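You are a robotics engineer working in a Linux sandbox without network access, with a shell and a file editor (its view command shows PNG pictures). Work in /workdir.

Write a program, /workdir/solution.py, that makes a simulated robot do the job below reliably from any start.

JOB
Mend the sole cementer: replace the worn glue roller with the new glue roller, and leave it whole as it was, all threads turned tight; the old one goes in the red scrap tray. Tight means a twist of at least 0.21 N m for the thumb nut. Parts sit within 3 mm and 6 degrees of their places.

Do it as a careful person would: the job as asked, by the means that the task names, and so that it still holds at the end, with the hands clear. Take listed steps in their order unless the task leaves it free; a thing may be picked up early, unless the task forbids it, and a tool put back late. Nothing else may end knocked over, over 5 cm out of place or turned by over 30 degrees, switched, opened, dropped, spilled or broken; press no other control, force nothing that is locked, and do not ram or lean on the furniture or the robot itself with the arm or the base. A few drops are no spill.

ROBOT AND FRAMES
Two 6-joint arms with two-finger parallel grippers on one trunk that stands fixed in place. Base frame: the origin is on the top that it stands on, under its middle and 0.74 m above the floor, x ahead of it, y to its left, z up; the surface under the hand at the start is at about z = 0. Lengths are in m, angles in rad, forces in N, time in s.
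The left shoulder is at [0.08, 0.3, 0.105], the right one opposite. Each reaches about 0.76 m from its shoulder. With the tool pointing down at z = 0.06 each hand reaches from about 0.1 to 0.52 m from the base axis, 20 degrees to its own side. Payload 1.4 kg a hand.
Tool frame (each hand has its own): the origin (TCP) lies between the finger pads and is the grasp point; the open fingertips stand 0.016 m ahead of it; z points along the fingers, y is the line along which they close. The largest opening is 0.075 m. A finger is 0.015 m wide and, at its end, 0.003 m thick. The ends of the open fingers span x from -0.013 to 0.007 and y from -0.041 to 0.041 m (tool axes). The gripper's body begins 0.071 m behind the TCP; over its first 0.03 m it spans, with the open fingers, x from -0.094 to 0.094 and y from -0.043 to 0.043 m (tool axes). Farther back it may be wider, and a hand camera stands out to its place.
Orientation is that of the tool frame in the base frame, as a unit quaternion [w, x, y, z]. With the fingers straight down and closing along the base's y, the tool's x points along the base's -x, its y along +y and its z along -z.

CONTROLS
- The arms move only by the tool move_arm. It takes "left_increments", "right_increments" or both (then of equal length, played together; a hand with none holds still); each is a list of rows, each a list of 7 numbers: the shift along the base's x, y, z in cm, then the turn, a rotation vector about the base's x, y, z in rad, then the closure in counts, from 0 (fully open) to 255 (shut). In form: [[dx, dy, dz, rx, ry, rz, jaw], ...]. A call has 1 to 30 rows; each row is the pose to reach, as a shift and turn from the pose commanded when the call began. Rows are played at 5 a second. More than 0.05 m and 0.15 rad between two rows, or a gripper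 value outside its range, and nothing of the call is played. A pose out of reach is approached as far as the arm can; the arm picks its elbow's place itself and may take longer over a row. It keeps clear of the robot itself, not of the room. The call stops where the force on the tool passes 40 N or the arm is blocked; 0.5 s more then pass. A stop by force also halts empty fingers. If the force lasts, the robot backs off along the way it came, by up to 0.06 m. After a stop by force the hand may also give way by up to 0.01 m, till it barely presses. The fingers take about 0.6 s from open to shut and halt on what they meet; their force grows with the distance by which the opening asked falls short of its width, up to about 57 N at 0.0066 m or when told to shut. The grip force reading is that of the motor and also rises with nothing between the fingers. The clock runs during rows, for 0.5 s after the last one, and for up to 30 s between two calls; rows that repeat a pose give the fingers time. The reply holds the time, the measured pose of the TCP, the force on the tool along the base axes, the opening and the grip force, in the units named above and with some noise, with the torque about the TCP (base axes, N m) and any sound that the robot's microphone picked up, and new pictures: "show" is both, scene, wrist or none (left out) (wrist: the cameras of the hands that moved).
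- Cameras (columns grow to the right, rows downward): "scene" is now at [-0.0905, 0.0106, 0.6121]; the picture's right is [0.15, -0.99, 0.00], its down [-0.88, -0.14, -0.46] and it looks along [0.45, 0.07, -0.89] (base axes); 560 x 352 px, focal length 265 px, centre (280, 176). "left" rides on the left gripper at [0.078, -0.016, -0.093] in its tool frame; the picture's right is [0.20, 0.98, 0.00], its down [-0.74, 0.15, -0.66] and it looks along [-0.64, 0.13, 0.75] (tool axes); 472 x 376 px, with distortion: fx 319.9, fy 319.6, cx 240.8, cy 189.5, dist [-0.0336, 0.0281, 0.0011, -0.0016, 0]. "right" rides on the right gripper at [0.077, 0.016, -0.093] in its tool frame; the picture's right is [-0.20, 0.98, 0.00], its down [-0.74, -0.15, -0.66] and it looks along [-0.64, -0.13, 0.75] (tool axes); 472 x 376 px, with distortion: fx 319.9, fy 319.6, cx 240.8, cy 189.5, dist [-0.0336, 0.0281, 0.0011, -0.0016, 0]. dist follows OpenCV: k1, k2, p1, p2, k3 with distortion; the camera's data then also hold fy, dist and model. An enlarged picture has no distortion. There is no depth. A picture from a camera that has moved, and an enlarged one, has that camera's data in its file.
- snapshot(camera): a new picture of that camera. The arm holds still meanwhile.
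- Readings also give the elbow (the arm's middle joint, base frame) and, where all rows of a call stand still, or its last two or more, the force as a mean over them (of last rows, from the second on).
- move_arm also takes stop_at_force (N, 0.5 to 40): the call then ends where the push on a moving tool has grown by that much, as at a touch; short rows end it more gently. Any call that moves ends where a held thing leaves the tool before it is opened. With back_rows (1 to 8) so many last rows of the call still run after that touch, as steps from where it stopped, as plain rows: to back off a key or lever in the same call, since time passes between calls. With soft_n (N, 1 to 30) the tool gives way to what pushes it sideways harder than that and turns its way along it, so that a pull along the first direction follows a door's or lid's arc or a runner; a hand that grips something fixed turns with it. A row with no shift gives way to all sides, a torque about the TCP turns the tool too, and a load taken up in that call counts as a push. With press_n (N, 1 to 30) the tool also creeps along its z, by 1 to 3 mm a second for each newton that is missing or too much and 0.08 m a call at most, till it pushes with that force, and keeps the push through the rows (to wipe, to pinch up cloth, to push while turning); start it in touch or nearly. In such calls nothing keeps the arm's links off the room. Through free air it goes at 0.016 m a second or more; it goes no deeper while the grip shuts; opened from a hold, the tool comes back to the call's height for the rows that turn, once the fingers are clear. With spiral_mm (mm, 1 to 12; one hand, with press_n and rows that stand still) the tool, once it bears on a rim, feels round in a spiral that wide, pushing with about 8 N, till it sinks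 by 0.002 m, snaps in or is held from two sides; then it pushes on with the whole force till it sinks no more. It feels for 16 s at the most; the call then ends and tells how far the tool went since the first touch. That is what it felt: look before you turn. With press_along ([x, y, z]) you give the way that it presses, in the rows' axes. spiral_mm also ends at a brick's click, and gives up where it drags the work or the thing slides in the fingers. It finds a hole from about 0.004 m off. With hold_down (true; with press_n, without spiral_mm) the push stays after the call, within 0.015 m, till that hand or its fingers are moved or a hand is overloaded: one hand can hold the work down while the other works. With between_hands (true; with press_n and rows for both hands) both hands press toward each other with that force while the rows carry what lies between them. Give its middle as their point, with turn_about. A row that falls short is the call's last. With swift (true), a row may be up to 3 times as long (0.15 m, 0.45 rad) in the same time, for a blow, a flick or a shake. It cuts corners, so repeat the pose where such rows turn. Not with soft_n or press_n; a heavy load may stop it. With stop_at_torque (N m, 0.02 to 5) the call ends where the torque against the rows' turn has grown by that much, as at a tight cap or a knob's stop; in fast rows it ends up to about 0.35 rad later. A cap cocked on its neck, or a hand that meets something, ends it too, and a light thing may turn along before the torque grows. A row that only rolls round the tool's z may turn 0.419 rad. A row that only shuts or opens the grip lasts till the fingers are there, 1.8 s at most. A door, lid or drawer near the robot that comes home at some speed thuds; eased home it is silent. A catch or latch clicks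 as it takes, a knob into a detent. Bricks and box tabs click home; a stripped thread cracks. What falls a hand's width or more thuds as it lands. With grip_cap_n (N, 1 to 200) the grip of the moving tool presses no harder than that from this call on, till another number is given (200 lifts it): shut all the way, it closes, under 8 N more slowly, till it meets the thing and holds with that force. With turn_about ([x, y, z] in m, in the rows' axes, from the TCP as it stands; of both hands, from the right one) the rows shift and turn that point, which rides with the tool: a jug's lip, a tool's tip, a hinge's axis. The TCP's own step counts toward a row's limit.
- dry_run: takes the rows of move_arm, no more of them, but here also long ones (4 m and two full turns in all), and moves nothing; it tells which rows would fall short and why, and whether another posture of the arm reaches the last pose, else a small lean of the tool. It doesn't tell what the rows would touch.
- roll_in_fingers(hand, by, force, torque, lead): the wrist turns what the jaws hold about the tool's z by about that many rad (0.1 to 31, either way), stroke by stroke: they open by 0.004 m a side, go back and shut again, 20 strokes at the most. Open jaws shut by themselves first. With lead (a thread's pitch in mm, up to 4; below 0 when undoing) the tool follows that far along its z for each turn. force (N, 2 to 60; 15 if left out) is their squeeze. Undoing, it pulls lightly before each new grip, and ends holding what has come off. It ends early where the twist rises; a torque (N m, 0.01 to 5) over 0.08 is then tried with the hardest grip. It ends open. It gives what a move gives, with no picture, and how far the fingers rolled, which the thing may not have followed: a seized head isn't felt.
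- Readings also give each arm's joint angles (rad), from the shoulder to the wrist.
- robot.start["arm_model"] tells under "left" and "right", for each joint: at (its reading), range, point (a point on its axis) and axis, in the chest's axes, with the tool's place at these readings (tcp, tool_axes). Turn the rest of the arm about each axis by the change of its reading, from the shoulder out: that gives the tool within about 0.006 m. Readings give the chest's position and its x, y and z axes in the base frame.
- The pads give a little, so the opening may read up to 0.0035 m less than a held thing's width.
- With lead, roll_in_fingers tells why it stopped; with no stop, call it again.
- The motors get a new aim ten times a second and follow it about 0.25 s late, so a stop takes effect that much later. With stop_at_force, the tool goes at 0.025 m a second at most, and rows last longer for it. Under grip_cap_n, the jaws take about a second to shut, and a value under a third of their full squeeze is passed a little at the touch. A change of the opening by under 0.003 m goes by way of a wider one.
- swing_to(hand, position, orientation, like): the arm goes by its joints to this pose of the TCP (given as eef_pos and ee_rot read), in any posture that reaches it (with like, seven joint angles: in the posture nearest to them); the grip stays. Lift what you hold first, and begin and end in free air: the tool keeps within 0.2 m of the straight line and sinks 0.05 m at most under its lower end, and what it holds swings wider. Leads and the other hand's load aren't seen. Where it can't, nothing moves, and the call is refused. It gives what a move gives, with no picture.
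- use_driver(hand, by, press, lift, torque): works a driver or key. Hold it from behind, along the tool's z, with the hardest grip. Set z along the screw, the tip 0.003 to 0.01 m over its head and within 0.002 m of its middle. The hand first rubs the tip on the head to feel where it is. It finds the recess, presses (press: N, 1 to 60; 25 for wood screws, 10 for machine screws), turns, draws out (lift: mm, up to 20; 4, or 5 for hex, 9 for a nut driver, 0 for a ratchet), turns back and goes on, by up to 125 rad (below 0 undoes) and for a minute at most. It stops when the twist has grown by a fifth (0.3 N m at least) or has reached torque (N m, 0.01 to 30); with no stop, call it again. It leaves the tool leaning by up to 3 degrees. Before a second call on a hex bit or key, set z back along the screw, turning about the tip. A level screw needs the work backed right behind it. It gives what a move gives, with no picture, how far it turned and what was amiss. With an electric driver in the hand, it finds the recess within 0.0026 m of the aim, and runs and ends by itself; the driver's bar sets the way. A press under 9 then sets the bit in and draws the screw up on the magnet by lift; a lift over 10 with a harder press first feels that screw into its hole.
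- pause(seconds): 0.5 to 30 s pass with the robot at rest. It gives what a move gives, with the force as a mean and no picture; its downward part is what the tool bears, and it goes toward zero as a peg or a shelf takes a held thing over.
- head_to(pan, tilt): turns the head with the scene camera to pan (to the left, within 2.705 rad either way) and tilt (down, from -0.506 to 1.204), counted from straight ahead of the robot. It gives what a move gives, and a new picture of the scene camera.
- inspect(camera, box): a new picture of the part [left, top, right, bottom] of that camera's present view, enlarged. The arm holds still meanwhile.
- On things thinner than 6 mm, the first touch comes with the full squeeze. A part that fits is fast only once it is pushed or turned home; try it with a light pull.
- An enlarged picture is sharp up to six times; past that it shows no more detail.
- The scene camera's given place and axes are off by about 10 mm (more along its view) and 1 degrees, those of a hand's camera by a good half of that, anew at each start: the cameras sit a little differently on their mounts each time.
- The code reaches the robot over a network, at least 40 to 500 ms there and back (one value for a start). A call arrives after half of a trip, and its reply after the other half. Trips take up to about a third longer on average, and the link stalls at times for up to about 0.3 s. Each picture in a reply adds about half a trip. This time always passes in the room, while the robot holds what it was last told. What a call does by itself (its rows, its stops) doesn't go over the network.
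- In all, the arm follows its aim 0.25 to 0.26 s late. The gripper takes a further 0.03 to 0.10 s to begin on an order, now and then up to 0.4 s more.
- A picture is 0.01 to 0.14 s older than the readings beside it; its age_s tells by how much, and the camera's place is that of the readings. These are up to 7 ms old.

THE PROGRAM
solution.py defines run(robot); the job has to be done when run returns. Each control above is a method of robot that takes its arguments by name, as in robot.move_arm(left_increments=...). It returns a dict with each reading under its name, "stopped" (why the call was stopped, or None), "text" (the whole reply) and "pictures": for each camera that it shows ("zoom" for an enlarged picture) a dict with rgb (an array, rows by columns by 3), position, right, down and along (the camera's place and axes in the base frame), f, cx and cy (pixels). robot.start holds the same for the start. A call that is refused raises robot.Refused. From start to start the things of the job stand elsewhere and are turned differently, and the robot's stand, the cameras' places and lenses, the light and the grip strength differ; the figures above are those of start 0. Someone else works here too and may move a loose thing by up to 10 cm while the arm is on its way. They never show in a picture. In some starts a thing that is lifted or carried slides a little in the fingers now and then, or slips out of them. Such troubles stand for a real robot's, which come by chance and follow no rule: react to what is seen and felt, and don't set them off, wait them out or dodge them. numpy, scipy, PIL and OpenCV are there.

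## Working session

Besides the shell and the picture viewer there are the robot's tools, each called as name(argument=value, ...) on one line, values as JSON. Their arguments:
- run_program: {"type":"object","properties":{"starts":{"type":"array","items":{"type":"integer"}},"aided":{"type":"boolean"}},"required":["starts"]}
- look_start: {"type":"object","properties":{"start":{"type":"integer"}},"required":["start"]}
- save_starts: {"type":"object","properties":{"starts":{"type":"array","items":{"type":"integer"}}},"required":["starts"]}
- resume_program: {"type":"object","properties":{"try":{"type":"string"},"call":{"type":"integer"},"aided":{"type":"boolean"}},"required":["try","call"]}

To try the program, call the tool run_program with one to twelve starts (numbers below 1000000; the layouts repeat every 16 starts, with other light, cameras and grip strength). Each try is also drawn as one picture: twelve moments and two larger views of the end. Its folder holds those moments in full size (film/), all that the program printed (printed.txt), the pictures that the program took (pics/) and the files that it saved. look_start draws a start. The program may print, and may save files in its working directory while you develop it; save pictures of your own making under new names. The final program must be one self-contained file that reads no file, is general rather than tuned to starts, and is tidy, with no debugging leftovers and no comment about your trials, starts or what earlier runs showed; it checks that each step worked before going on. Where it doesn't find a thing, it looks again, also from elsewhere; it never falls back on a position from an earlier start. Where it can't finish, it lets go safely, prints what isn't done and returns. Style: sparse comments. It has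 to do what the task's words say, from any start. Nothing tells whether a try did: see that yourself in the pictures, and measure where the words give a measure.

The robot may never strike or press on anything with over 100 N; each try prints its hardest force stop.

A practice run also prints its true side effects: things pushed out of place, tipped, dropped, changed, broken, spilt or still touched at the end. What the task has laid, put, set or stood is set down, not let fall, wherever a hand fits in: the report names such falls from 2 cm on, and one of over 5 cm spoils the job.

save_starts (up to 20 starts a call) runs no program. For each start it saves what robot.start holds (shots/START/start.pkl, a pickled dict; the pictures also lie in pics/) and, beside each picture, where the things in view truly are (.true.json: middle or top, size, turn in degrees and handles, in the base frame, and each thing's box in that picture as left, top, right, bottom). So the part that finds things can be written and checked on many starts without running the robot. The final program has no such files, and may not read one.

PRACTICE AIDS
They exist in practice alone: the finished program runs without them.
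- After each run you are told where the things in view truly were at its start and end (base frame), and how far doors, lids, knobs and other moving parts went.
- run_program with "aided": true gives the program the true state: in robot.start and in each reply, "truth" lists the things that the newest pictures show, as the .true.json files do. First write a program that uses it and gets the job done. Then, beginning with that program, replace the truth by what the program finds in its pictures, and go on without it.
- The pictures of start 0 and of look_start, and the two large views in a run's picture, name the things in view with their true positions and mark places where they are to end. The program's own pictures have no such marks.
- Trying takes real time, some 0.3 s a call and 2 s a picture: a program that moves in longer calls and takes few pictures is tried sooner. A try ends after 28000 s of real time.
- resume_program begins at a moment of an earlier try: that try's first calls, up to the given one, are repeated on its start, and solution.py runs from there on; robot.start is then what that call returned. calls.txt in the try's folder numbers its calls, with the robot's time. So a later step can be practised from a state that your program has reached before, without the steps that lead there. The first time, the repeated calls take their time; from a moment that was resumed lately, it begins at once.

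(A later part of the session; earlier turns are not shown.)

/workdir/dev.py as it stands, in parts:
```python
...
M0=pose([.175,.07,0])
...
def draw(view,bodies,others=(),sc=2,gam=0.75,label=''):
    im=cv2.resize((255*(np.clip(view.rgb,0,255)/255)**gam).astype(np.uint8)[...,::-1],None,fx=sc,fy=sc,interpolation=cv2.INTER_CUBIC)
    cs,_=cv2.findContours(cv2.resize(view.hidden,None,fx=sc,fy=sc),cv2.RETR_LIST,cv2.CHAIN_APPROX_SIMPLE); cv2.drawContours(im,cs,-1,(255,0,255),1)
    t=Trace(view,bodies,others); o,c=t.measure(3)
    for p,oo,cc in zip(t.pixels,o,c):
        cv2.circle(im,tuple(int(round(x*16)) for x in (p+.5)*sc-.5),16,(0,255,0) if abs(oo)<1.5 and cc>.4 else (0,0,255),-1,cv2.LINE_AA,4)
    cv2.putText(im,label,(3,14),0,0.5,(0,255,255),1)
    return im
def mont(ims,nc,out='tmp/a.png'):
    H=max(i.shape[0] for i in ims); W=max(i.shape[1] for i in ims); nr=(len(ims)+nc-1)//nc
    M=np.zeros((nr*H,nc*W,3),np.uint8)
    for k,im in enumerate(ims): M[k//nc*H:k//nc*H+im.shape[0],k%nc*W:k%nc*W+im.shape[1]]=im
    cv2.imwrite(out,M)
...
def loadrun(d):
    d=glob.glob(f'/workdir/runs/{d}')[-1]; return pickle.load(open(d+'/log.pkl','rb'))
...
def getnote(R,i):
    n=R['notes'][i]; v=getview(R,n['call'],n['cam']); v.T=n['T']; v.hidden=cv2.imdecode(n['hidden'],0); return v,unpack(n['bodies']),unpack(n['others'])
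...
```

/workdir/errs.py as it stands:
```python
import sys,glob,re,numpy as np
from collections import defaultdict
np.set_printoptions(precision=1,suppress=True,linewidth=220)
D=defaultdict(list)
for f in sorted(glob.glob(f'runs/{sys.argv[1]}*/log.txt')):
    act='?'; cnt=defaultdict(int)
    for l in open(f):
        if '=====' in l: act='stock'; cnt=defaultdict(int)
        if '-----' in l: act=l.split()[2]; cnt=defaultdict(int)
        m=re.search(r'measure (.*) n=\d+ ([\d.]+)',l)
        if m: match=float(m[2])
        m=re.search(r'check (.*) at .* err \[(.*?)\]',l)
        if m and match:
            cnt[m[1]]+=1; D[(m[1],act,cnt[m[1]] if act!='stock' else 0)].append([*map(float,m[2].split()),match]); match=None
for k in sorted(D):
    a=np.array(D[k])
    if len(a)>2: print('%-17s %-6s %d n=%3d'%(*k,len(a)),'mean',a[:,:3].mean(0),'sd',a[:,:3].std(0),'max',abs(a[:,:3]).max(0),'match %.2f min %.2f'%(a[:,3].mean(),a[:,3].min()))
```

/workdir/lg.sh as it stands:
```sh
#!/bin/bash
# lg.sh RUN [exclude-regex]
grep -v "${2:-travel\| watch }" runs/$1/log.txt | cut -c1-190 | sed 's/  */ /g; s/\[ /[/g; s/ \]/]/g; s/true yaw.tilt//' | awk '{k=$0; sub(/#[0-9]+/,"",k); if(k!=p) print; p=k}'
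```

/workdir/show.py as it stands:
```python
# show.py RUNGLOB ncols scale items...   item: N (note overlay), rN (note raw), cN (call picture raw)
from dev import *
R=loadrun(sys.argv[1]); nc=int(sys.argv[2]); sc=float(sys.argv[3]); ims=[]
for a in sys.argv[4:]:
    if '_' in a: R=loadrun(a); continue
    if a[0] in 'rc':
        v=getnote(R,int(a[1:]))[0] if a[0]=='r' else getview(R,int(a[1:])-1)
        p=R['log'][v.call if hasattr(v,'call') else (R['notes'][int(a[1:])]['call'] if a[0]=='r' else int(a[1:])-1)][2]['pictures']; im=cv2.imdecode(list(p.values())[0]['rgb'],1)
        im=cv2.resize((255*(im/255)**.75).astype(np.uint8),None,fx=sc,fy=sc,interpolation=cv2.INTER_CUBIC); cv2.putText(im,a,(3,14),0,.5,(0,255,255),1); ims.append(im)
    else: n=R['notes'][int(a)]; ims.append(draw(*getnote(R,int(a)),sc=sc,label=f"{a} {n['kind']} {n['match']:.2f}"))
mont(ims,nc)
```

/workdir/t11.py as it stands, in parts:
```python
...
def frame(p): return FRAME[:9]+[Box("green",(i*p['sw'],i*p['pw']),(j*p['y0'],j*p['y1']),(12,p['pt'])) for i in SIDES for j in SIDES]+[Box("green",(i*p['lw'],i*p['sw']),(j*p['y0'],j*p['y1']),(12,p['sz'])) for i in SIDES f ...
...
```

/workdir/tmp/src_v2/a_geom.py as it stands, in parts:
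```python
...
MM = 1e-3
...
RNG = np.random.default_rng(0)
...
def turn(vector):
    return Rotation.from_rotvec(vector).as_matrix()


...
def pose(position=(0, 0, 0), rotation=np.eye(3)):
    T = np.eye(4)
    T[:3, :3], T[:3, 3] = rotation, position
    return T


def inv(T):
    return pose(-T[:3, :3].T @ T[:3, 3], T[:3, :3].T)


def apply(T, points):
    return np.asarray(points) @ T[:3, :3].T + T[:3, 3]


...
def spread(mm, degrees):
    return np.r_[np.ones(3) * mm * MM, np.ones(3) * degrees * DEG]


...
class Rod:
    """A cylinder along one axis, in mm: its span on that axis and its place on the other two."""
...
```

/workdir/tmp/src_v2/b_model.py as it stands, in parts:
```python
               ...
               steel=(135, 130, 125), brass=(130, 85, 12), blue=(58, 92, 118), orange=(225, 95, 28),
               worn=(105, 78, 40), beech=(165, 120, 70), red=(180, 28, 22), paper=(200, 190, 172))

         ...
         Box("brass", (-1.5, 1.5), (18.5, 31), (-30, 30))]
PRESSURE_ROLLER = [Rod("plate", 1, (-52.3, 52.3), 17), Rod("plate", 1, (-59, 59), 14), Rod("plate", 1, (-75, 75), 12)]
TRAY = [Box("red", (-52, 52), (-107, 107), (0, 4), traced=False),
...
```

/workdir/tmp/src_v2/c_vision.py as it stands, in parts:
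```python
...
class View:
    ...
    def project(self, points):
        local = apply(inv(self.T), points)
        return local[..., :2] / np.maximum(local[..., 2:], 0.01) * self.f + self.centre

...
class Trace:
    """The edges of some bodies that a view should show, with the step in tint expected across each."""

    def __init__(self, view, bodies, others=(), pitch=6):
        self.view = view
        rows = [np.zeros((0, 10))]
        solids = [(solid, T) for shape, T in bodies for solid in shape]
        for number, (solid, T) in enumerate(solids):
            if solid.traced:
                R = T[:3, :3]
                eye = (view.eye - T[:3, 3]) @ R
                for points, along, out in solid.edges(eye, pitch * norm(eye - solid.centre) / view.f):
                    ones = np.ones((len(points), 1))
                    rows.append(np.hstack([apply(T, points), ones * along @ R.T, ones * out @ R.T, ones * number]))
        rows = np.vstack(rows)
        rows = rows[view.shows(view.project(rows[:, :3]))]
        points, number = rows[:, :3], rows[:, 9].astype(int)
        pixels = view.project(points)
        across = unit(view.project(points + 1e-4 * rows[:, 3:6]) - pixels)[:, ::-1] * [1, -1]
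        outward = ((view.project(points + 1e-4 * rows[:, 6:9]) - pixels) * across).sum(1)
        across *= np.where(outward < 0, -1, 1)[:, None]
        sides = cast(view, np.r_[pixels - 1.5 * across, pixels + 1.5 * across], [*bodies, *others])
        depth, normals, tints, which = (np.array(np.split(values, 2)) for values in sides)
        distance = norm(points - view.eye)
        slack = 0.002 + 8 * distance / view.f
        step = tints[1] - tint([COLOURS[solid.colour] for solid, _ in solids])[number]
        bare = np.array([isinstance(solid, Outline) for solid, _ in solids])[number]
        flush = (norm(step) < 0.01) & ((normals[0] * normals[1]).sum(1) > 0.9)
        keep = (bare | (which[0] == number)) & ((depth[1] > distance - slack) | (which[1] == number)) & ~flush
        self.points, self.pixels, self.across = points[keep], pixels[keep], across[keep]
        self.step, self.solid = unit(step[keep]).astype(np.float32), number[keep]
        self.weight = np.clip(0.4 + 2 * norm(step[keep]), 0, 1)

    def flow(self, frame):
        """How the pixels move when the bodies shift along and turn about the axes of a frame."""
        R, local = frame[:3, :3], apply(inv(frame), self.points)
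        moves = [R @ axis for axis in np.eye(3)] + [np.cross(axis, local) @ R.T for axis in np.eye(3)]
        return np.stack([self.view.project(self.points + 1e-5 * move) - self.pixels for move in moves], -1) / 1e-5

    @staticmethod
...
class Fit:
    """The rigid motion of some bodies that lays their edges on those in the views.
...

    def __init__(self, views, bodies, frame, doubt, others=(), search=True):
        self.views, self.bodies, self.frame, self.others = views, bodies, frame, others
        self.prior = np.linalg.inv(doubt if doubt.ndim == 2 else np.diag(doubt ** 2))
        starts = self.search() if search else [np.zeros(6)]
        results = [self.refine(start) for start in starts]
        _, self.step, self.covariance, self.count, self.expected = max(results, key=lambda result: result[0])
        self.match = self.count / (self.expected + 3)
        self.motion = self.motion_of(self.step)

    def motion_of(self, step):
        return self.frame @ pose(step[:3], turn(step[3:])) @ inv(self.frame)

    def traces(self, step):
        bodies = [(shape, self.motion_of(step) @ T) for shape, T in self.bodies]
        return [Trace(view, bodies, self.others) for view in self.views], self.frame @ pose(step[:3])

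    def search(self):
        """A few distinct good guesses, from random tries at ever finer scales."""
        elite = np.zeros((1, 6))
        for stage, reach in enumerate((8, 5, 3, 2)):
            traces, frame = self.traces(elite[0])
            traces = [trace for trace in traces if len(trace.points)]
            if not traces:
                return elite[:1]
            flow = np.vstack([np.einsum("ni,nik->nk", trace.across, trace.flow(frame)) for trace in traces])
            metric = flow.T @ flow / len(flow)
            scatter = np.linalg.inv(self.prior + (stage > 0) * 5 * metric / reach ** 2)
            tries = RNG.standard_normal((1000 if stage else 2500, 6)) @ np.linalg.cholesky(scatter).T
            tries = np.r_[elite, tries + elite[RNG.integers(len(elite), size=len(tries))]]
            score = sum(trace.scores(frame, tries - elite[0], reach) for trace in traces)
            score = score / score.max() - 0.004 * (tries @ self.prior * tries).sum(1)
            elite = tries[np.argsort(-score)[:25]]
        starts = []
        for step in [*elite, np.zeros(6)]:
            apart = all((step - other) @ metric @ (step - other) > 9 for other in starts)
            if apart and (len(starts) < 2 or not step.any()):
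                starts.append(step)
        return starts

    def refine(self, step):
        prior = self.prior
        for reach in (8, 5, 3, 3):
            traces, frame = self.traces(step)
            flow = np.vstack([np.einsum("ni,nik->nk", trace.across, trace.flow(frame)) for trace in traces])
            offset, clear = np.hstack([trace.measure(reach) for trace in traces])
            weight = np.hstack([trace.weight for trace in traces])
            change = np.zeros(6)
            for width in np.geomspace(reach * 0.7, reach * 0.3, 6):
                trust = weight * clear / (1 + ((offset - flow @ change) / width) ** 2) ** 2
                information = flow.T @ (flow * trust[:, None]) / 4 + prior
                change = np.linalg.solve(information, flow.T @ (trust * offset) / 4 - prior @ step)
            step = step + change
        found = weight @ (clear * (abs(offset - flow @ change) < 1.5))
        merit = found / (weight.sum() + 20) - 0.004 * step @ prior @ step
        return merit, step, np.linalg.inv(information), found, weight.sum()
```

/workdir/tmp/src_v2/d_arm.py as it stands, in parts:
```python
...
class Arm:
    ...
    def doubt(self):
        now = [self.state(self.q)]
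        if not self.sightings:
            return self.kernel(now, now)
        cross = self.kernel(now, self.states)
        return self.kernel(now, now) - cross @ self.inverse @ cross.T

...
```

```bash
cd /workdir && ./lg.sh 017_start115 | grep -n "pressure\|=====\|TROUBLE\|down \|room" | sed -n 1,200p | tail -70; python3 errs.py 017
```

```text
160:[246] check pressure roller at [174.7 69.1 146.3] rot [1.1 -0.1 0.6] err [-0.3 0.1 0.3]  -90.0 0
161:[246] room 0 0.0 0.0
163:[248] #66 measure pressure roller n=66 0.60 [0.2 -0.5 -0.7 -0.7 0. -0.3]
164:[248] check pressure roller at [178.6 -163.7 28.7] rot [-0.5 -0.6 -0.4] err [-0.4 0.3 -0.3]  -90.0 1
165:[251] down 0.003 [-1.2 -1.3 -0.4 0.1 -0. -0.1] [-0.7 -2.1 4.2]
166:[252] down 0.006 [-1. -1.2 -0.4 0.2 0. 0.] [-3. -0.8 6.8]
168:[256] #68 measure pressure roller n=66 0.61 [-0.7 6.5 -5.7 2.1 -0. 1.7]
169:[256] check pressure roller at [173.1 -159.8 11.1] rot [2.2 0.1 1.6] err [1.1 7.2 -5.9]  -90.0 11
170:[256] ===== round 6 t=508.7
175:[261] #71 measure pressure roller n=82 0.63 [-1.1 -9.6 0.1 -0.1 -0. -0.8]
176:[261] check pressure roller at [172. -169.4 11.2] rot [2.1 0.1 0.9] err [-0. -2.4 -5.8]  -90.0 11
195:[277] room 0 0.0 0.0
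199:[282] down 0.003 [-1.6 0.5 -0.4 -0.1 0. -0.1] [3.3 -0.3 5.1]
200:[283] down 0.006 [-0.9 0.2 -0.7 -0.3 -0.1 -0.2] [1.8 -0.6 4.8]
204:[287] ===== round 7 t=548.6
211:[293] #87 measure pressure roller n=89 0.65 [6.6 -4.4 0.1 -0.1 -0. 0.1]
212:[293] check pressure roller at [178.6 -173.8 11.2] rot [2. 0.1 1.] err [6.6 -6.8 -5.8]  -90.0 11
231:[309] room 0 0.0 0.0
235:[313] down 0.003 [0.2 0.4 -0.2 0.1 0.1 0.] [-0.1 -0.9 3.2]
236:[314] down 0.006 [0.3 0.2 -0.4 -0.1 0.1 -0.1] [1.9 -0.3 6.5]
240:[318] ===== round 8 t=589.7
249:[327] #104 measure pressure roller n=87 0.65 [0.1 -0.5 0. -0. -0. -0.]
250:[327] check pressure roller at [178.7 -174.2 11.2] rot [2. 0.1 0.9] err [6.7 -7.2 -5.8]  -90.0 11
275:[352] down 0.003 [-0.3 -0. 1.5 0.1 -0.4 0.2] [-0.3 -0.7 4.]
279:[356] ===== round 9 t=643.2
290:[367] #124 measure pressure roller n=87 0.65 [0. 0.1 0. -0. -0. -0.1]
291:[367] check pressure roller at [178.8 -174.2 11.3] rot [2. 0.1 0.9] err [6.8 -7.2 -5.7]  -90.0 11
298:[371] ----- park pressure roller
301:[373] #129 measure pressure roller n=56 0.49 [-7. 11.6 -0.8 -0.3 -0. 0.3]
302:[373] check pressure roller at [171.8 -162.6 10.5] rot [1.7 0.1 1.2] err [-0.2 4.4 -6.5]  -90.0 11
304:[375] #131 measure pressure roller n=63 0.54 [1. 2.2 -1.1 0.3 0. 0.1]
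305:[375] check pressure roller at [172.8 -160.4 9.4] rot [2. 0.1 1.3] err [0.8 6.6 -7.6]  -90.0 11
307:[377] #133 measure pressure roller n=81 0.49 [0.3 7.5 2.3 -3.1 -0. -1.9]
308:[377] check pressure roller at [173.1 -152.9 11.6] rot [-1.1 0.1 -0.6] err [1.1 14.1 -5.4]  -90.0 11
309:[379] seized pressure roller 0.0335 58.9
312:[381] #135 measure pressure roller n=66 0.59 [1.7 -1.5 -0.5 -0.1 0. 0.2]
313:[381] check pressure roller at [175.4 -153.4 28.2] rot [-0.9 -0.2 -0.3] err [1.4 11.6 -5.8]  -90.0 8
314:[381] room 0 0.0 0.0
316:[383] #137 measure pressure roller n=70 0.63 [0. -0.3 0. 0.1 0. -0.]
317:[383] check pressure roller at [175.6 -164.5 29.] rot [0.3 -0.1 -0.] err [1.6 11.5 -5.]  -90.0 8
318:[386] down 0.003 [0.6 1.2 -4. 0.4 -0.1 -0.] [-1. -0.5 0.6]
319:[387] down 0.006 [0.8 0.7 -4.1 0.1 -0.3 -0.] [-0.8 -1.1 0.2]
320:[388] down 0.009000000000000001 [1.1 1.2 -4.9 0.2 -0.2 -0.1] [-0.5 0.4 3.]
322:[392] #139 measure pressure roller n=67 0.63 [0.5 0.1 -6.2 -0.1 -0. 0.6]
323:[392] check pressure roller at [176.3 -164.1 6.] rot [-0.1 -0.1 0.6] err [2.3 11.9 -11.]  -90.0 8
324:[392] ===== round 10 t=688.4
335:[403] #145 measure pressure roller n=82 0.62 [7.3 -20. 0.3 -0.4 0. -0.7]
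336:[403] check pressure roller at [183.6 -184.1 6.3] rot [-0.5 -0.1 -0.2] err [9.6 -8.1 -10.7]  -90.0 8
343:[407] ----- park pressure roller
344:[407] TROUBLE the pressure roller lies where no hand can take it
345:[407] ===== round 11 t=705.9
356:[416] #154 measure pressure roller n=78 0.60 [0.2 -0.1 0. -0. 0. -0.1]
357:[416] check pressure roller at [183.9 -184.2 6.4] rot [-0.5 -0.1 -0.2] err [9.9 -8.2 -10.6]  -90.0 8
364:[420] ----- park pressure roller
365:[420] TROUBLE the pressure roller lies where no hand can take it
366:[420] ===== round 12 t=717.8
377:[429] #163 measure pressure roller n=77 0.58 [-0. 0. 0. -0. 0. -0.]
378:[429] check pressure roller at [183.8 -184.2 6.4] rot [-0.5 -0.1 -0.3] err [9.8 -8.2 -10.6]  -90.0 8
385:[433] ----- park pressure roller
386:[433] TROUBLE the pressure roller lies where no hand can take it
387:[433] ===== round 13 t=729.9
398:[442] #172 measure pressure roller n=79 0.60 [-0. -0.2 0. -0. 0. -0.]
399:[442] check pressure roller at [183.8 -184.4 6.4] rot [-0.5 -0.1 -0.3] err [9.8 -8.4 -10.6]  -90.0 8
406:[446] ----- park pressure roller
407:[446] TROUBLE the pressure roller lies where no hand can take it
408:[446] ===== round 14 t=742.3
419:[455] #181 measure pressure roller n=83 0.63 [-0.1 -0.1 0. -0. 0. 0.]
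420:[455] check pressure roller at [183.8 -184.5 6.4] rot [-0.5 -0.1 -0.3] err [9.8 -8.5 -10.6]  -90.0 8
427:[459] ----- park pressure roller
428:[459] TROUBLE the pressure roller lies where no hand can take it
bridge plate      fit    1 n=  7 mean [-0.  -0.9 -0.9] sd [0.3 0.3 0.3] max [0.4 1.3 1.4] match 0.94 min 0.94
bridge plate      fit    2 n=  7 mean [ 0.  -0.7 -0.8] sd [0.3 0.4 0.5] max [0.5 1.3 1.4] match 0.94 min 0.93
bridge plate      fit    3 n=  7 mean [-0.2 -1.2 -0.5] sd [0.3 0.7 0.7] max [0.6 2.2 1.2] match 0.92 min 0.86
bridge plate      fit    4 n=  7 mean [-0.2 -1.1 -0.8] sd [0.4 0.8 0.6] max [0.9 2.1 1.6] match 0.94 min 0.94
bridge plate      fit    5 n=  7 mean [ 0.  -0.  -0.2] sd [0.3 0.5 0.3] max [0.5 0.9 0.6] match 0.89 min 0.86
bridge plate      fit    6 n=  7 mean [ 0.2 -0.3 -0. ] sd [0.2 0.3 0.3] max [0.5 0.8 0.5] match 0.91 min 0.89
bridge plate      fit    7 n=  7 mean [-0.3 -0.1  0.2] sd [0.3 0.2 0.1] max [0.5 0.3 0.3] match 0.89 min 0.88
bridge plate      park   1 n=  8 mean [-0.2  0.  -0.1] sd [0.4 0.2 0.3] max [1.  0.4 0.5] match 0.89 min 0.86
bridge plate      park   2 n=  8 mean [-0.5 -1.3 -1. ] sd [0.4 0.4 0.6] max [1.1 2.  2. ] match 0.95 min 0.94
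bridge plate      park   3 n=  8 mean [-0.5 -1.3 -1. ] sd [0.4 0.3 0.4] max [1.1 1.9 1.8] match 0.94 min 0.93
bridge plate      stock  0 n= 73 mean [ 0.2 -1.1  0.8] sd [3.8 2.2 1.2] max [7.1 5.  2.5] match 0.74 min 0.61
gap block         fit    1 n= 14 mean [ 0.3  1.6 -0.6] sd [0.8 1.6 1. ] max [1.9 4.4 2.3] match 0.68 min 0.63
gap block         fit    2 n= 14 mean [ 0.3  1.3 -0.6] sd [0.7 2.  1.2] max [1.8 4.3 2.3] match 0.68 min 0.63
gap block         fit    3 n= 14 mean [ 0.2  0.8 -0.3] sd [1.3 2.5 1.3] max [3.9 4.6 2.2] match 0.66 min 0.59
gap block         fit    4 n= 14 mean [0.2 1.1 0.4] sd [1.  2.4 1.7] max [3.1 5.7 2.9] match 0.75 min 0.69
gap block         fit    5 n= 14 mean [-0.1  0.1  0.6] sd [0.3 0.3 0.3] max [0.6 0.7 1.1] match 0.81 min 0.75
gap block         fit    6 n= 14 mean [-0.2  0.   0.6] sd [0.3 0.3 0.3] max [0.7 0.6 1.2] match 0.79 min 0.72
gap block         fit    7 n= 14 mean [ 0.  -0.1  0.1] sd [0.3 0.3 0.3] max [0.6 0.7 0.5] match 0.79 min 0.68
gap block         fit    8 n=  4 mean [-0.  -0.4  0.7] sd [0.3 0.1 0.3] max [0.6 0.6 1.2] match 0.84 min 0.82
gap block         park   1 n= 16 mean [-0.   0.1  0.2] sd [0.3 0.3 0.3] max [0.7 0.5 0.7] match 0.80 min 0.69
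gap block         park   2 n= 16 mean [-0.2  0.3 -0.6] sd [1.2 1.7 1.5] max [3.1 4.4 2.7] match 0.75 min 0.68
gap block         park   3 n= 16 mean [ 0.2  0.4 -0.9] sd [1.  1.8 1.5] max [2.5 4.3 3.4] match 0.67 min 0.61
gap block         stock  0 n= 71 mean [ 0.7 -1.  -0. ] sd [4.2 3.1 0. ] max [10.5  8.3  0.2] match 0.71 min 0.64
new glue roller   fit    1 n=  7 mean [-0.5  0.9  0.9] sd [0.7 2.6 0.9] max [1.5 4.5 2.3] match 0.87 min 0.84
new glue roller   fit    2 n=  7 mean [-0.4  0.7  1.9] sd [0.5 1.8 1. ] max [1.2 3.  3.7] match 0.83 min 0.73
new glue roller   fit    3 n=  7 mean [-0.5  1.3  0.4] sd [0.5 1.2 0.7] max [1.4 2.7 1.6] match 0.79 min 0.75
new glue roller   fit    4 n=  7 mean [-0.5  1.7  1. ] sd [0.7 0.9 0.5] max [1.4 2.8 1.7] match 0.75 min 0.72
new glue roller   fit    5 n=  7 mean [ 0.  -0.3  0.4] sd [0.3 0.3 0.2] max [0.4 0.7 0.7] match 0.78 min 0.73
new glue roller   fit    6 n=  7 mean [-0.1 -0.1  0.5] sd [0.2 0.3 0.3] max [0.4 0.6 0.9] match 0.77 min 0.73
new glue roller   fit    7 n=  7 mean [-0.  -0.2  0.1] sd [0.3 0.4 0.4] max [0.5 0.7 0.7] match 0.79 min 0.75
new glue roller   fit    8 n=  7 mean [0.1 0.  0. ] sd [0.3 0.3 0.2] max [0.6 0.6 0.3] match 0.85 min 0.81
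new glue roller   stock  0 n= 69 mean [-0.6 -0.3 -0. ] sd [4.8 4.  0.1] max [11.2  9.1  0.2] match 0.79 min 0.67
pressure roller   fit    1 n=  7 mean [-0.2  3.5 -1.4] sd [0.5 2.3 0.7] max [0.9 7.9 2.5] match 0.57 min 0.52
pressure roller   fit    2 n=  7 mean [-0.3  4.1 -1.4] sd [0.6 2.2 0.6] max [1.5 8.8 2.5] match 0.54 min 0.50
pressure roller   fit    3 n=  7 mean [-0.3  4.4 -1. ] sd [0.5 2.3 0.4] max [1.1 9.3 1.7] match 0.59 min 0.53
pressure roller   fit    4 n=  7 mean [ 0.3  4.3 -0.4] sd [0.4 2.2 0.3] max [1.1 9.4 0.8] match 0.60 min 0.52
pressure roller   fit    5 n=  7 mean [0.1 0.1 0.1] sd [0.3 0.2 0.3] max [0.5 0.4 0.6] match 0.68 min 0.63
pressure roller   fit    6 n=  7 mean [ 0.  -0.1  0. ] sd [0.3 0.3 0.3] max [0.5 0.6 0.4] match 0.67 min 0.61
pressure roller   fit    7 n=  7 mean [ 0.  -0.2 -0.3] sd [0.4 0.3 0.1] max [0.6 0.6 0.5] match 0.73 min 0.67
pressure roller   park   1 n=  9 mean [ 0.   0.6 -0.5] sd [0.3 1.4 2.1] max [0.5 4.4 6.5] match 0.64 min 0.49
pressure roller   park   2 n=  9 mean [-0.2  1.6 -1.3] sd [0.5 2.  2.5] max [1.2 6.6 7.6] match 0.59 min 0.54
pressure roller   park   3 n=  9 mean [-0.1  3.9 -2.4] sd [0.9 4.1 1.8] max [ 1.8 14.1  5.9] match 0.55 min 0.49
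pressure roller   stock  0 n= 58 mean [-0.2 -0.1 -1.3] sd [6.8 4.8 3.2] max [14.1  8.5 10.7] match 0.63 min 0.49
scrap tray        scrap  1 n=  8 mean [-2.5  3.2 -2.4] sd [3.1 4.9 1.3] max [ 6.9 12.6  5.1] match 0.86 min 0.78
scrap tray        stock  0 n=112 mean [ 2.   1.3 -2. ] sd [4.5 4.3 1.5] max [10.3  9.5  5.2] match 0.70 min 0.51
thumb nut         fit    1 n= 16 mean [ 0.1  2.9 -0.4] sd [ 3.6 13.3  0.6] max [13.7 54.4  1.4] match 0.65 min 0.26
thumb nut         fit    2 n= 15 mean [-0.6 -0.5 -0.3] sd [1.1 0.9 0.7] max [2.6 2.4 1.5] match 0.67 min 0.42
thumb nut         fit    3 n= 15 mean [-0.5 -0.5 -0.2] sd [1.3 1.1 1. ] max [2.1 2.9 2.8] match 0.64 min 0.42
thumb nut         fit    4 n= 15 mean [-0.4 -0.4  0. ] sd [1.1 1.5 0.8] max [2.  4.6 2.4] match 0.72 min 0.59
thumb nut         fit    5 n= 15 mean [ 0.1 -0.1 -0. ] sd [0.6 0.8 0.7] max [2.  2.8 2.5] match 0.73 min 0.67
thumb nut         fit    6 n= 14 mean [ 0.  -0.2 -0. ] sd [0.4 0.7 0.9] max [1.3 2.1 2.8] match 0.73 min 0.62
thumb nut         fit    7 n= 14 mean [ 0.1 -0.2  0.4] sd [0.5 0.6 1. ] max [1.9 2.5 3.2] match 0.80 min 0.73
thumb nut         park   1 n= 16 mean [-0.2  0.2 -0. ] sd [0.4 0.4 0.5] max [0.8 0.8 1.1] match 0.76 min 0.60
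thumb nut         park   2 n= 16 mean [-1.3 -0.9 -1.8] sd [1.9 2.2 0.9] max [5.9 4.8 3.6] match 0.78 min 0.76
thumb nut         park   3 n= 16 mean [-1.3 -0.6 -1.2] sd [1.9 2.  0.9] max [6.  5.8 2.9] match 0.69 min 0.62
thumb nut         stock  0 n=194 mean [ 0.6 -0.8 -0.5] sd [3.8 2.7 0.2] max [11.1  9.1  1.5] match 0.72 min 0.65
worn glue roller  scrap  1 n=  8 mean [0.1 0.  0.2] sd [0.3 0.3 0.3] max [0.5 0.4 0.6] match 0.69 min 0.63
worn glue roller  scrap  2 n=  8 mean [-1.7  4.9  0.6] sd [1.7 1.1 1. ] max [4.1 6.6 1.6] match 0.71 min 0.63
worn glue roller  scrap  3 n=  8 mean [-2.3  4.5  0.9] sd [2.  1.9 0.8] max [5.8 6.6 1.9] match 0.85 min 0.79
worn glue roller  stock  0 n= 64 mean [ 1.3  0.2 -1.2] sd [4.1 3.4 1.5] max [7.5 5.8 3.3] match 0.83 min 0.71
```

```bash
cd /workdir && cat fake.py crop.py
```

```text
# crude kinematic stand-in for logic tests:  python3 fake.py START [drop spec ...]
from dev import *
import json,traceback
np.set_printoptions(precision=1,suppress=True,linewidth=200)
def note(kind,name,match,T=None,*a):
    if kind not in('sight','watch') or match<.5: print('  ',kind,name,'%.2f'%match,mmdeg(gap(T,np.eye(4))) if T is not None else '')
def render(T,f,c,size,bodies):
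    W,H=size; v=View.__new__(View); v.T=T; v.f=f; v.centre=np.array(c)-.5
    S=2; px=np.stack(np.meshgrid((np.arange(W*S)+.5)/S-.5,(np.arange(H*S)+.5)/S-.5),-1)
    img=np.tile(np.float32(COLOURS['wood']),(H*S,W*S,1)); dep=np.full((H*S,W*S),9.)
    for sh,B in bodies:
        for s in sh:
            P=apply(B,s.corners()); z=apply(inv(T),P)[:,2]
            if z.max()<.01: continue
            p=v.project(P)*S; lo=np.clip(p.min(0)-4,0,[W*S,H*S]).astype(int); hi=np.clip(p.max(0)+6,0,[W*S,H*S]).astype(int)
            if (hi<=lo).any(): continue
            sl=np.s_[lo[1]:hi[1],lo[0]:hi[0]]; r=v.rays(px[sl].reshape(-1,2))
            d,n=s.hit((v.eye-B[:3,3])@B[:3,:3],r@B[:3,:3]); d=d.reshape(dep[sl].shape); n=(n@B[:3,:3].T).reshape(*d.shape,3)
            m=d<dep[sl]; dep[sl][m]=d[m]; img[sl][m]=np.float32(COLOURS[s.colour])*(0.8+.25*(n[m]@unit(np.array([-.3,.4,1]))))[:,None]
    img=cv2.resize(img,size,interpolation=cv2.INTER_AREA)
    return v,img
class Fake:
    class Refused(Exception): pass
    def __init__(s,k):
        s.start=pickle.load(open(f'shots/{k}/start.pkl','rb')); s.w=w=Mechanic(s); s.n=0
        tr={t['name']:t for t in json.load(open(f'shots/{k}/pics/000_scene.true.json'))['things']}
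        w.frame.T=M0
        for p in (w.worn,*w.upper): p.T=w.home(p)
        w.cradle.T=pose((.269,-.206,0)); w.new.T=pose((.269,-.206,.03))
        t=tr['scrap tray']; w.tray.T=pose((*t['centre'][:2],0),turn(Z*(t['yaw']+90)*DEG))
        t=tr['leaflet']; w.leaflet.T=pose(t['centre'],turn(Z*(t['yaw']+90)*DEG)@turn(-Y*54*DEG))
        s.turns={n:0. for n in w.nuts}; s.cmd={a:a.read_pose() for a in w.arms}; s.at=dict(s.cmd); s.wd={a:.075 for a in w.arms}; s.hold={a:None for a in w.arms}
        s.head=View(s.start['pictures']['scene']).read
        s.mount={a:inv(a.read_pose())@View(s.start['pictures'][a.name]).read for a in w.arms}
        s.hook=lambda s,a:None; s.tz={a:0 for a in w.arms}
    def pic(s,T,f,c,size,arm=None):
        v,img=render(T,f,c,size,[(p.shape,p.T) for p in s.w.parts])
        if arm:
            for pts in fingers(s.wd[arm]): cv2.fillPoly(img,[np.int32(v.project(apply(s.at[arm],pts*MM))*16)],(30,30,30),cv2.LINE_AA,4)
        img=np.clip(img+np.random.normal(0,2,img.shape),0,255).astype(np.uint8); s.last=img
        return dict(rgb=img,position=T[:3,3],right=T[:3,0],down=T[:3,1],along=T[:3,2],f=f,cx=c[0],cy=c[1])
    def reply(s,stopped=None,text='',**pics):
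        r=dict(stopped=stopped,text=text,pictures=pics); s.n+=1
        for a in s.w.arms:
            T=s.at[a]; r[a.name+'_eef_pos']=T[:3,3]; r[a.name+'_ee_rot']=np.roll(Rotation.from_matrix(T[:3,:3]).as_quat(),1)
            r[a.name+'_width']=s.wd[a]; r[a.name+'_joint angles']=np.insert(a.q,2,0); r[a.name+'_ft_torque']=[0,0,s.tz[a]]
        return r
    def head_to(s,pan,tilt):
        R=turn(Z*pan)@turn(Y*tilt)@np.array([-Y,-Z,X]).T; s.head=pose(s.head[:3,3],R)
        return s.reply(scene=s.pic(s.head,265,(280,176),(560,352)))
    def inspect(s,camera,box):
        k=560/(box[2]-box[0]); return s.reply(zoom=s.pic(s.head,265*k,((280-box[0])*k,(176-box[1])*k),(560,352)))
    def snapshot(s,camera):
        a=s.w.arms[camera=='right']; return s.reply(**{camera:s.pic(s.at[a]@s.mount[a],320,(240,189),(472,376),a)})
    def move_arm(s,left_increments=None,right_increments=None,**o):
        w=s.w; a=w.arms[left_increments is None]; rows=np.array(left_increments or right_increments); assert 0<len(rows)<=30,len(rows)
        c0=s.cmd[a]; stop=None; text=''; jaw=.075*(1-rows[-1,6]/255); p=s.hold[a]
        if p and jaw>s.wd[a]:
            s.hold[a]=None
            if not(p in s.turns and s.turns[p]<6):
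                m=w.misfit(p)
                if norm(m[:2])<.004 and p not in s.turns: p.T=p.aligned(w.home(p),p.T)
                else:
                    down=min(p.lies,key=lambda l:p.T[2,:3]@l); T0=p.T
                    if p in s.turns and abs(p.T[2,2])<.5: down=unit(-p.T[2,:3]*[1,1,0])
                    p.T=pose(p.T[:3,3],swing(p.T[:3,:3]@down,-Z)@p.T[:3,:3]); p.T=shifted(p.T,-Z*Relief(w.known([p])).headroom(apply(p.T,p.surface)))
                    print('      SIM released',p.name,'moved',mmdeg(gap(p.T,T0)),'at',p.T[:3,3]/MM,'down',down)
            p=None
        if not p:
            s.wd[a]=jaw
            if jaw==0:
                for q in w.loose[1:]:
                    L=apply(inv(s.at[a])@q.T,q.surface); m=(L[:,0]>-.013)&(L[:,0]<.006)&(abs(L[:,1])<.037)&(abs(L[:,2]-.005)<.01)
                    if m.any() and not(p and q.T[2,3]<p.T[2,3]):
                        s.wd[a]=np.ptp(L[m,1])-.0003; s.hold[a]=p=q; q.held=inv(s.at[a])@q.T
                        if q not in s.turns or s.turns[q]>=6: print('      SIM grip',q.name,'off %.1f'%((L[m,1].max()+L[m,1].min())/2/MM))
        rel=Relief([t for t in w.known([p])],0)
        for r in rows:
            T=s.cmd[a]=nudged(c0,r[:6]*[.01,.01,.01,1,1,1]); s.tz[a]=0
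            aim=a.solve(T,a.q); T=a.forward(aim-np.clip(aim-a.q,-a.STICTION,a.STICTION))[0]
            if p:
                N=T@p.held; H=w.home(p); near=norm((N-H)[:2,3])<.005
                if p in s.turns and near and (s.turns[p]<6 or N[2,3]<H[2,3]+.0076):
                    d=yaw_of(N@inv(p.T))/2/np.pi; s.turns[p]=min(s.turns[p]+d,6); s.tz[a]=max(0,-s.turns[p])*360*.025
                    T=shifted(T,H[:3,3]+Z*s.turns[p]*.00125-N[:3,3])
                    if o.get('stop_at_torque') and s.tz[a]>.12: stop='torque'
                elif near: T=shifted(T,Z*max(0,H[2,3]-N[2,3]))
                else:
                    h=rel.headroom(apply(N,p.surface))
                    if h<-.009: print('      SIM load hits',p.name,h)
                    T=shifted(T,Z*max(0,-h))
                p.T=T@p.held
            h=rel.headroom(apply(T,hand_surface(round(s.wd[a]/MM))))
            if h<-.001: print('      SIM hand hits %.1f'%(h/MM),T[:3,3]/MM)
            a.q=a.solve(T,a.q)
            if (a.q<a.limits[:,0]).any() or (a.q>a.limits[:,1]).any(): print('      SIM out of reach',a.q,T[:3,3]/MM)
            s.at[a]=T
            if p and s.hook(s,a): s.hold[a]=None; s.wd[a]=0; stop='left the tool'
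            if stop: s.cmd[a]=T; break
        return s.reply(stop,text)
def staged(b,r):
    for k in r: yield k
import dev; dev.note=note; dev.staged=staged
def dropper(specs):
    # spec: (index in loose, min z, position, rotvec deg)
    def hook(s,a):
        p=s.hold[a]
        for sp in specs:
            if s.w.loose[sp[0]] is p and norm((p.T-s.w.home(p))[:2,3])>.03:
                specs.remove(sp); p.T=pose(np.r_[np.array(sp[1])*MM,.3],turn(Z*sp[3]*DEG)@swing(unit(np.array(sp[2],float)),-Z)); p.T=shifted(p.T,-Z*Relief(s.w.known([p])).headroom(apply(p.T,p.surface))); print('      SIM DROP',p.name,p.T[:3,3]/MM); return True
    return hook
if __name__=='__main__':
    r=Fake(sys.argv[1]); r.hook=dropper([eval(x) for x in sys.argv[2:]]); t=time.time(); run(r); print('calls',r.n,'time',time.time()-t)
# crop.py ncols size  RUN:note:x0,y0,w[:o] ...
from dev import *
nc=int(sys.argv[1]); S=int(sys.argv[2]); ims=[]; RR={}
for a in sys.argv[3:]:
    f=a.split(':'); R=RR.setdefault(f[0],None) or loadrun(f[0]); RR[f[0]]=R; x,y,w=map(int,f[2].split(',')); sc=S/w
    if len(f)>3: im=draw(*getnote(R,int(f[1])),sc=sc)
    else:
        if f[1][0]=='c': p=list(R['log'][int(f[1][1:])-1][2]['pictures'].values())[0]
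        else: n=R['notes'][int(f[1])]; p=R['log'][n['call']][2]['pictures'][n['cam']]
        im=cv2.resize((255*(cv2.imdecode(p['rgb'],1)/255)**.7).astype(np.uint8),None,fx=sc,fy=sc,interpolation=cv2.INTER_CUBIC)
    ims.append(im[int(y*sc):int(y*sc)+S,int(x*sc):int(x*sc)+S])
mont(ims,nc)
```

```bash
cd /workdir && python3 show.py 017_start115 3 1.3 r68 68 r71 r131 131 71
```

```text
(no output)
```

View /workdir/tmp/a.png

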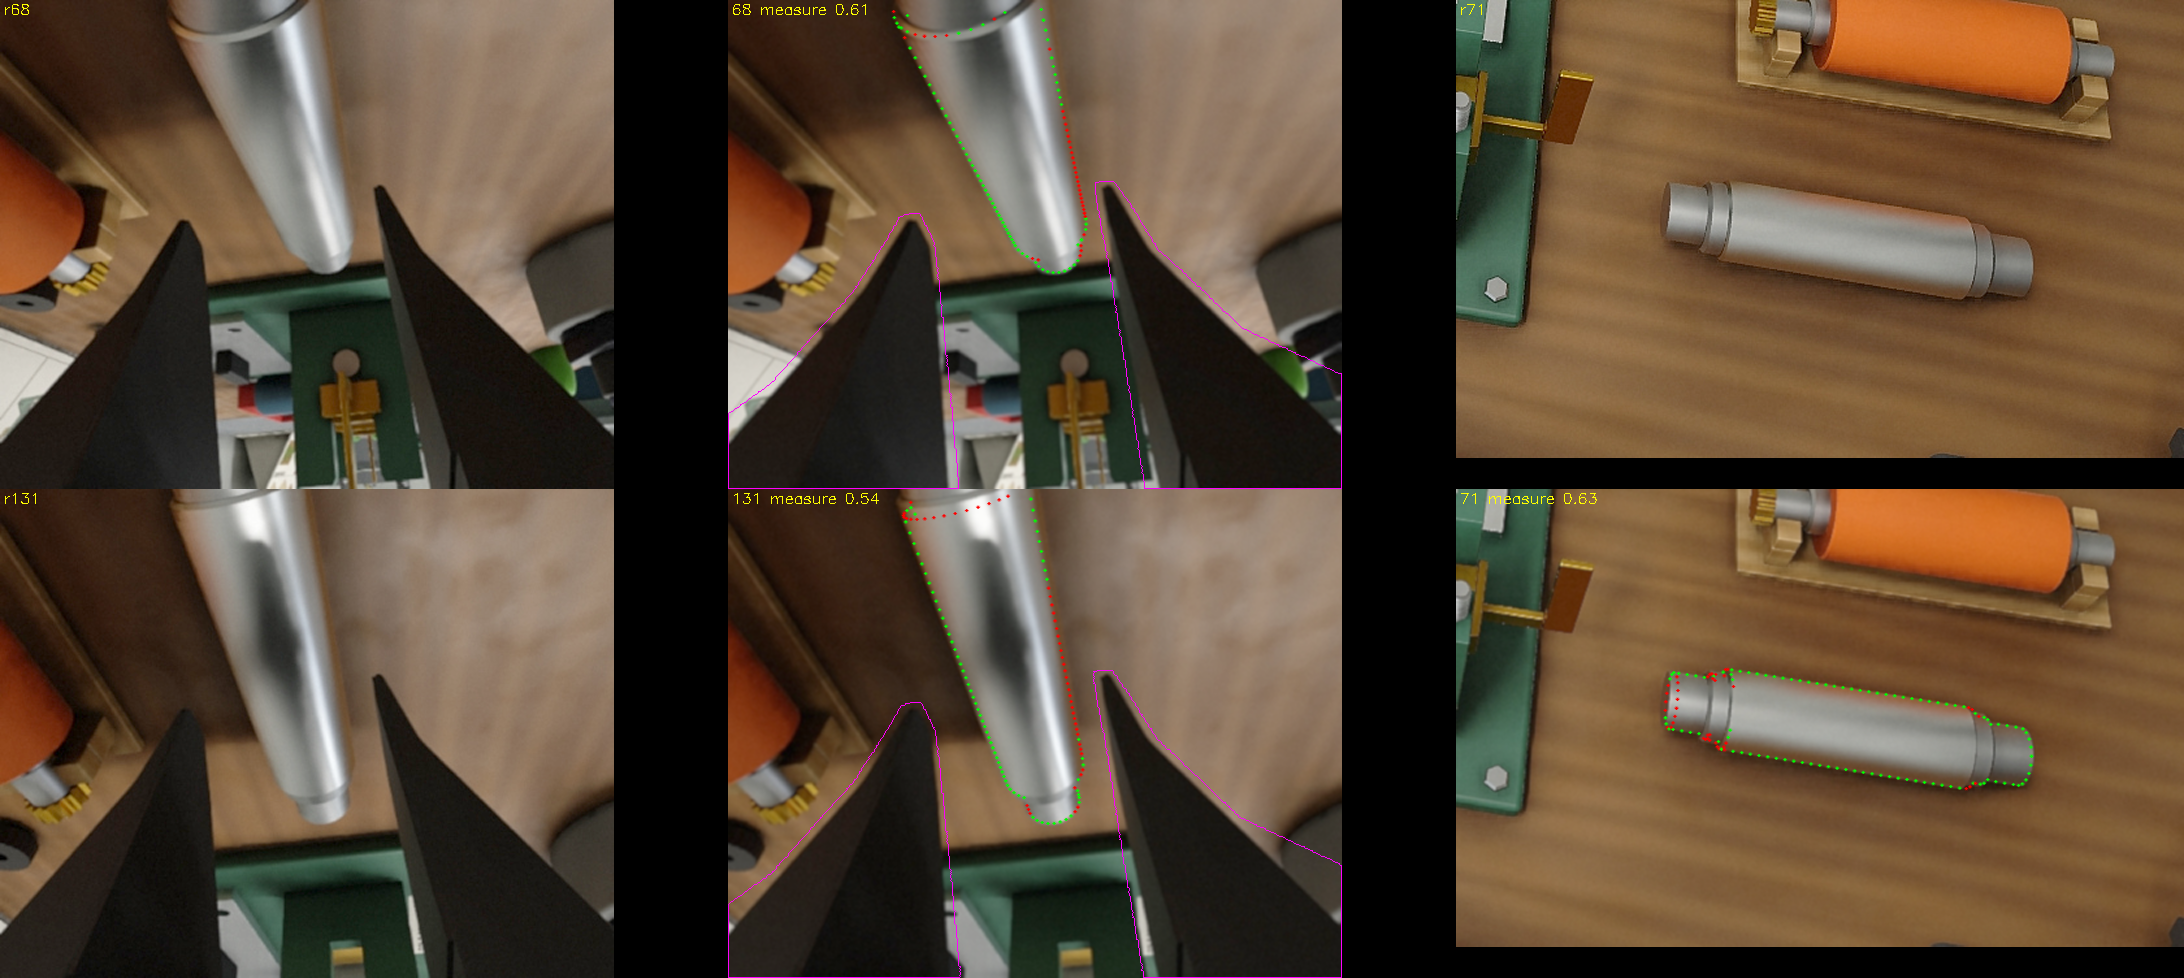

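```bash
cd /workdir && rm -rf tmp/src_v3 && cp -r src tmp/src_v3 && cat > t17.py <<'EOF'
# refit logged 'measure' views of a part against truth
from dev import *
import re
np.set_printoptions(precision=1,suppress=True,linewidth=200)
name=sys.argv[1]; shape=eval(sys.argv[2]); E=[]
for d in sorted(glob.glob('runs/017*')):
    R=loadrun(d.split('/')[1]); rows=[]
    for i,n in enumerate(R['notes']):
        if n['kind']=='measure' and n['name'].startswith(name) and n['cam'] in('left','right'):
            v,B,O=getnote(R,i); F=O[0][1]; W=M0@inv(F)
            ts=[t for t in R['log'][n['call']][2]['truth'] if t['name']==name and 'centre' in t]
            if not ts: continue
            c=np.array(ts[0]['centre'])
            if c[2]>.06: continue
            T=B[0][1]; T=pose(apply(inv(W),c)+RNG.normal(0,1.5*MM,3),T[:3,:3])
            f=Fit([v],[(shape,T)],pose(T[:3,3]),spread([3,3,2],2),O)
            rows.append([*((apply(W,(f.motion@T)[:3,3])-c)/MM),f.match*100, getattr(f,'swell',0)/MM])
    rows=np.array(rows); print(d,len(rows),rows.mean(0),rows.std(0)); E+=list(rows)
E=np.array(E); print(E.mean(0),E.std(0),abs(E).max(0))
EOF
python3 t17.py "pressure roller" PRESSURE_ROLLER
python3 - <<'EOF'
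import re
p='/workdir/src/c_vision.py'; s=open(p).read()
s=s.replace('''    """The edges of some bodies that a view should show, with the step in tint expected across each."""

    def __init__(self, view, bodies, others=(), pitch=6):''','''    """The edges of some bodies that a view should show, with the step in tint expected across each.

    The flanks of chrome mirror their surroundings; swell is how far outward they then seem to lie.
    """

    def __init__(self, view, bodies, others=(), swell=0.0, pitch=6):''')
s=s.replace("rows = [np.zeros((0, 10))]","rows = [np.zeros((0, 11))]")
s=s.replace('''                    ones = np.ones((len(points), 1))
                    rows.append(np.hstack([apply(T, points), ones * along @ R.T, ones * out @ R.T, ones * number]))''','''                    ones, labels = np.ones((len(points), 1)), (number, solid.colour == "chrome" and along.ndim == 1)
                    rows.append(np.hstack([apply(T, points), ones * along @ R.T, ones * out @ R.T, ones * labels]))''')
s=s.replace('''        self.points, self.pixels, self.across = points[keep], pixels[keep], across[keep]
''','''        self.growth = (across * rows[:, 10:] * view.f / distance[:, None])[keep]
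        self.points, self.pixels, self.across = points[keep], pixels[keep] + swell * self.growth, across[keep]
''')
s=s.replace('''        """How the pixels move when the bodies shift along and turn about the axes of a frame."""
        R, local = frame[:3, :3], apply(inv(frame), self.points)
''','''        """How the pixels move when the bodies shift along and turn about the axes of a frame, and swell."""
        R, local, here = frame[:3, :3], apply(inv(frame), self.points), self.view.project(self.points)
''')
s=s.replace('''        return np.stack([self.view.project(self.points + 1e-5 * move) - self.pixels for move in moves], -1) / 1e-5
''','''        flows = [(self.view.project(self.points + 1e-5 * move) - here) / 1e-5 for move in moves]
        return np.stack([*flows, self.growth], -1)
''')
s=s.replace('''        self.prior = np.linalg.inv(doubt if doubt.ndim == 2 else np.diag(doubt ** 2))
        starts = self.search() if search else [np.zeros(6)]
        results = [self.refine(start) for start in starts]
''','''        self.prior = np.linalg.inv(block_diag(doubt if doubt.ndim == 2 else np.diag(doubt ** 2), MM ** 2))
        results = [self.refine(start) for start in self.search()]
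''')
s=s.replace("doubt, others=(), search=True):","doubt, others=()):")
s=s.replace("pose(step[:3], turn(step[3:])) @ inv(self.frame)","pose(step[:3], turn(step[3:6])) @ inv(self.frame)")
s=s.replace("[Trace(view, bodies, self.others) for view in self.views]","[Trace(view, bodies, self.others, step[6]) for view in self.views]")
s=s.replace("elite = np.zeros((1, 6))","elite = np.zeros((1, 7))").replace("else 2500, 6))","else 2500, 7))").replace("[*elite, np.zeros(6)]","[*elite, np.zeros(7)]").replace("change = np.zeros(6)","change = np.zeros(7)")
s=s.replace("np.linalg.inv(information), found","np.linalg.inv(information)[:6, :6], found")
s=s.replace("        self.motion = self.motion_of(self.step)\n","        self.motion = self.motion_of(self.step)\n        self.swell, self.step = self.step[6], self.step[:6]  # DEV\n")
open(p,'w').write(s)
p='/workdir/src/b_model.py'; s=open(p).read()
s=s.replace('''PRESSURE_ROLLER = [Rod("plate", 1, (-52.3, 52.3), 17), Rod("plate", 1, (-59, 59), 14), Rod("plate", 1, (-75, 75), 12)]''','''PRESSURE_ROLLER = [Rod("chrome", 1, (-half, half), radius) for half, radius in ((52.3, 17), (59, 14), (75, 12))]''')
s=s.replace("paper=(200, 190, 172))","paper=(200, 190, 172),\n               chrome=(170, 167, 162))")
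open(p,'w').write(s)
EOF
python3 t17.py "pressure roller" PRESSURE_ROLLER
```

```text
runs/017_start112 6 [ 0.2  2.4 -1.9 55.4  0. ] [0.9 1.  1.3 4.1 0. ]
runs/017_start113 6 [-0.6  1.5 -0.6 55.6  0. ] [0.7 1.4 0.4 2.9 0. ]
runs/017_start114 6 [-1.   2.8 -0.4 50.7  0. ] [1.2 2.1 0.9 1.6 0. ]
runs/017_start115 8 [-0.4  1.7 -1.5 59.   0. ] [1.  1.1 1.1 7.5 0. ]
runs/017_start116 6 [ 0.   1.5 -0.8 51.3  0. ] [0.5 1.  0.8 4.2 0. ]
runs/017_start117 6 [ 0.2  2.9 -0.7 64.   0. ] [0.1 0.7 0.3 3.4 0. ]
runs/017_start118 6 [-0.   1.8 -0.5 54.4  0. ] [0.7 1.4 0.7 3.9 0. ]
runs/017_start119 6 [ 0.1  2.5 -1.1 60.7  0. ] [0.2 1.3 0.6 7.  0. ]
[-0.2  2.1 -1.  56.5  0. ] [0.8 1.4 1.  6.4 0. ] [ 2.   6.6  3.5 77.1  0. ]
runs/017_start112 6 [-0.2  0.7  0.  52.9 -0.4] [0.6 1.2 1.2 3.  0.3]
runs/017_start113 6 [ 0.   2.8 -0.3 53.4 -1.1] [0.5 2.9 1.2 3.1 0.6]
runs/017_start114 6 [-0.5  1.9 -0.3 52.8 -0.7] [0.8 1.3 1.1 5.1 0.5]
runs/017_start115 8 [ 0.2  1.4 -1.  60.  -1.1] [0.5 2.4 0.7 8.8 0.4]
runs/017_start116 6 [-0.1  0.3 -0.2 52.9 -0.1] [0.2 0.6 0.8 3.9 0.2]
runs/017_start117 6 [ 0.5  1.1 -0.3 58.6 -0.6] [0.6 0.8 0.8 3.4 0.3]
runs/017_start118 6 [-0.   1.2  0.1 53.7 -0.5] [0.9 1.4 0.7 5.2 0.2]
runs/017_start119 6 [ 0.1  1.3 -0.9 61.  -0.4] [0.5 2.1 0.8 3.5 0.2]
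[ 0.   1.3 -0.4 55.8 -0.6] [0.7 1.9 1.  6.1 0.5] [ 1.5  8.   2.4 72.5  1.8]
```

```bash
cd /workdir && cat > t18.py <<'EOF'
from dev import *
ims=[]
for d in ['017_start113','017_start114','017_start116']:
    R=loadrun(d); name='pressure roller'
    I=[i for i,n in enumerate(R['notes']) if n['kind']=='measure' and n['name'].startswith(name) and n['cam'] in('left','right')]
    for i in (I[3],I[4],I[5]):
        v,B,O=getnote(R,i); T=B[0][1]
        f=Fit([v],[(PRESSURE_ROLLER,T)],pose(T[:3,3]),spread([3,3,2],2),O)
        ims.append(draw(v,[(PRESSURE_ROLLER,f.motion@T)],O,sc=2,label='%d %.2f'%(i,f.match))[:560,180:680])
mont(ims[:8],4)
EOF
python3 t18.py
```

```text
(no output)
```

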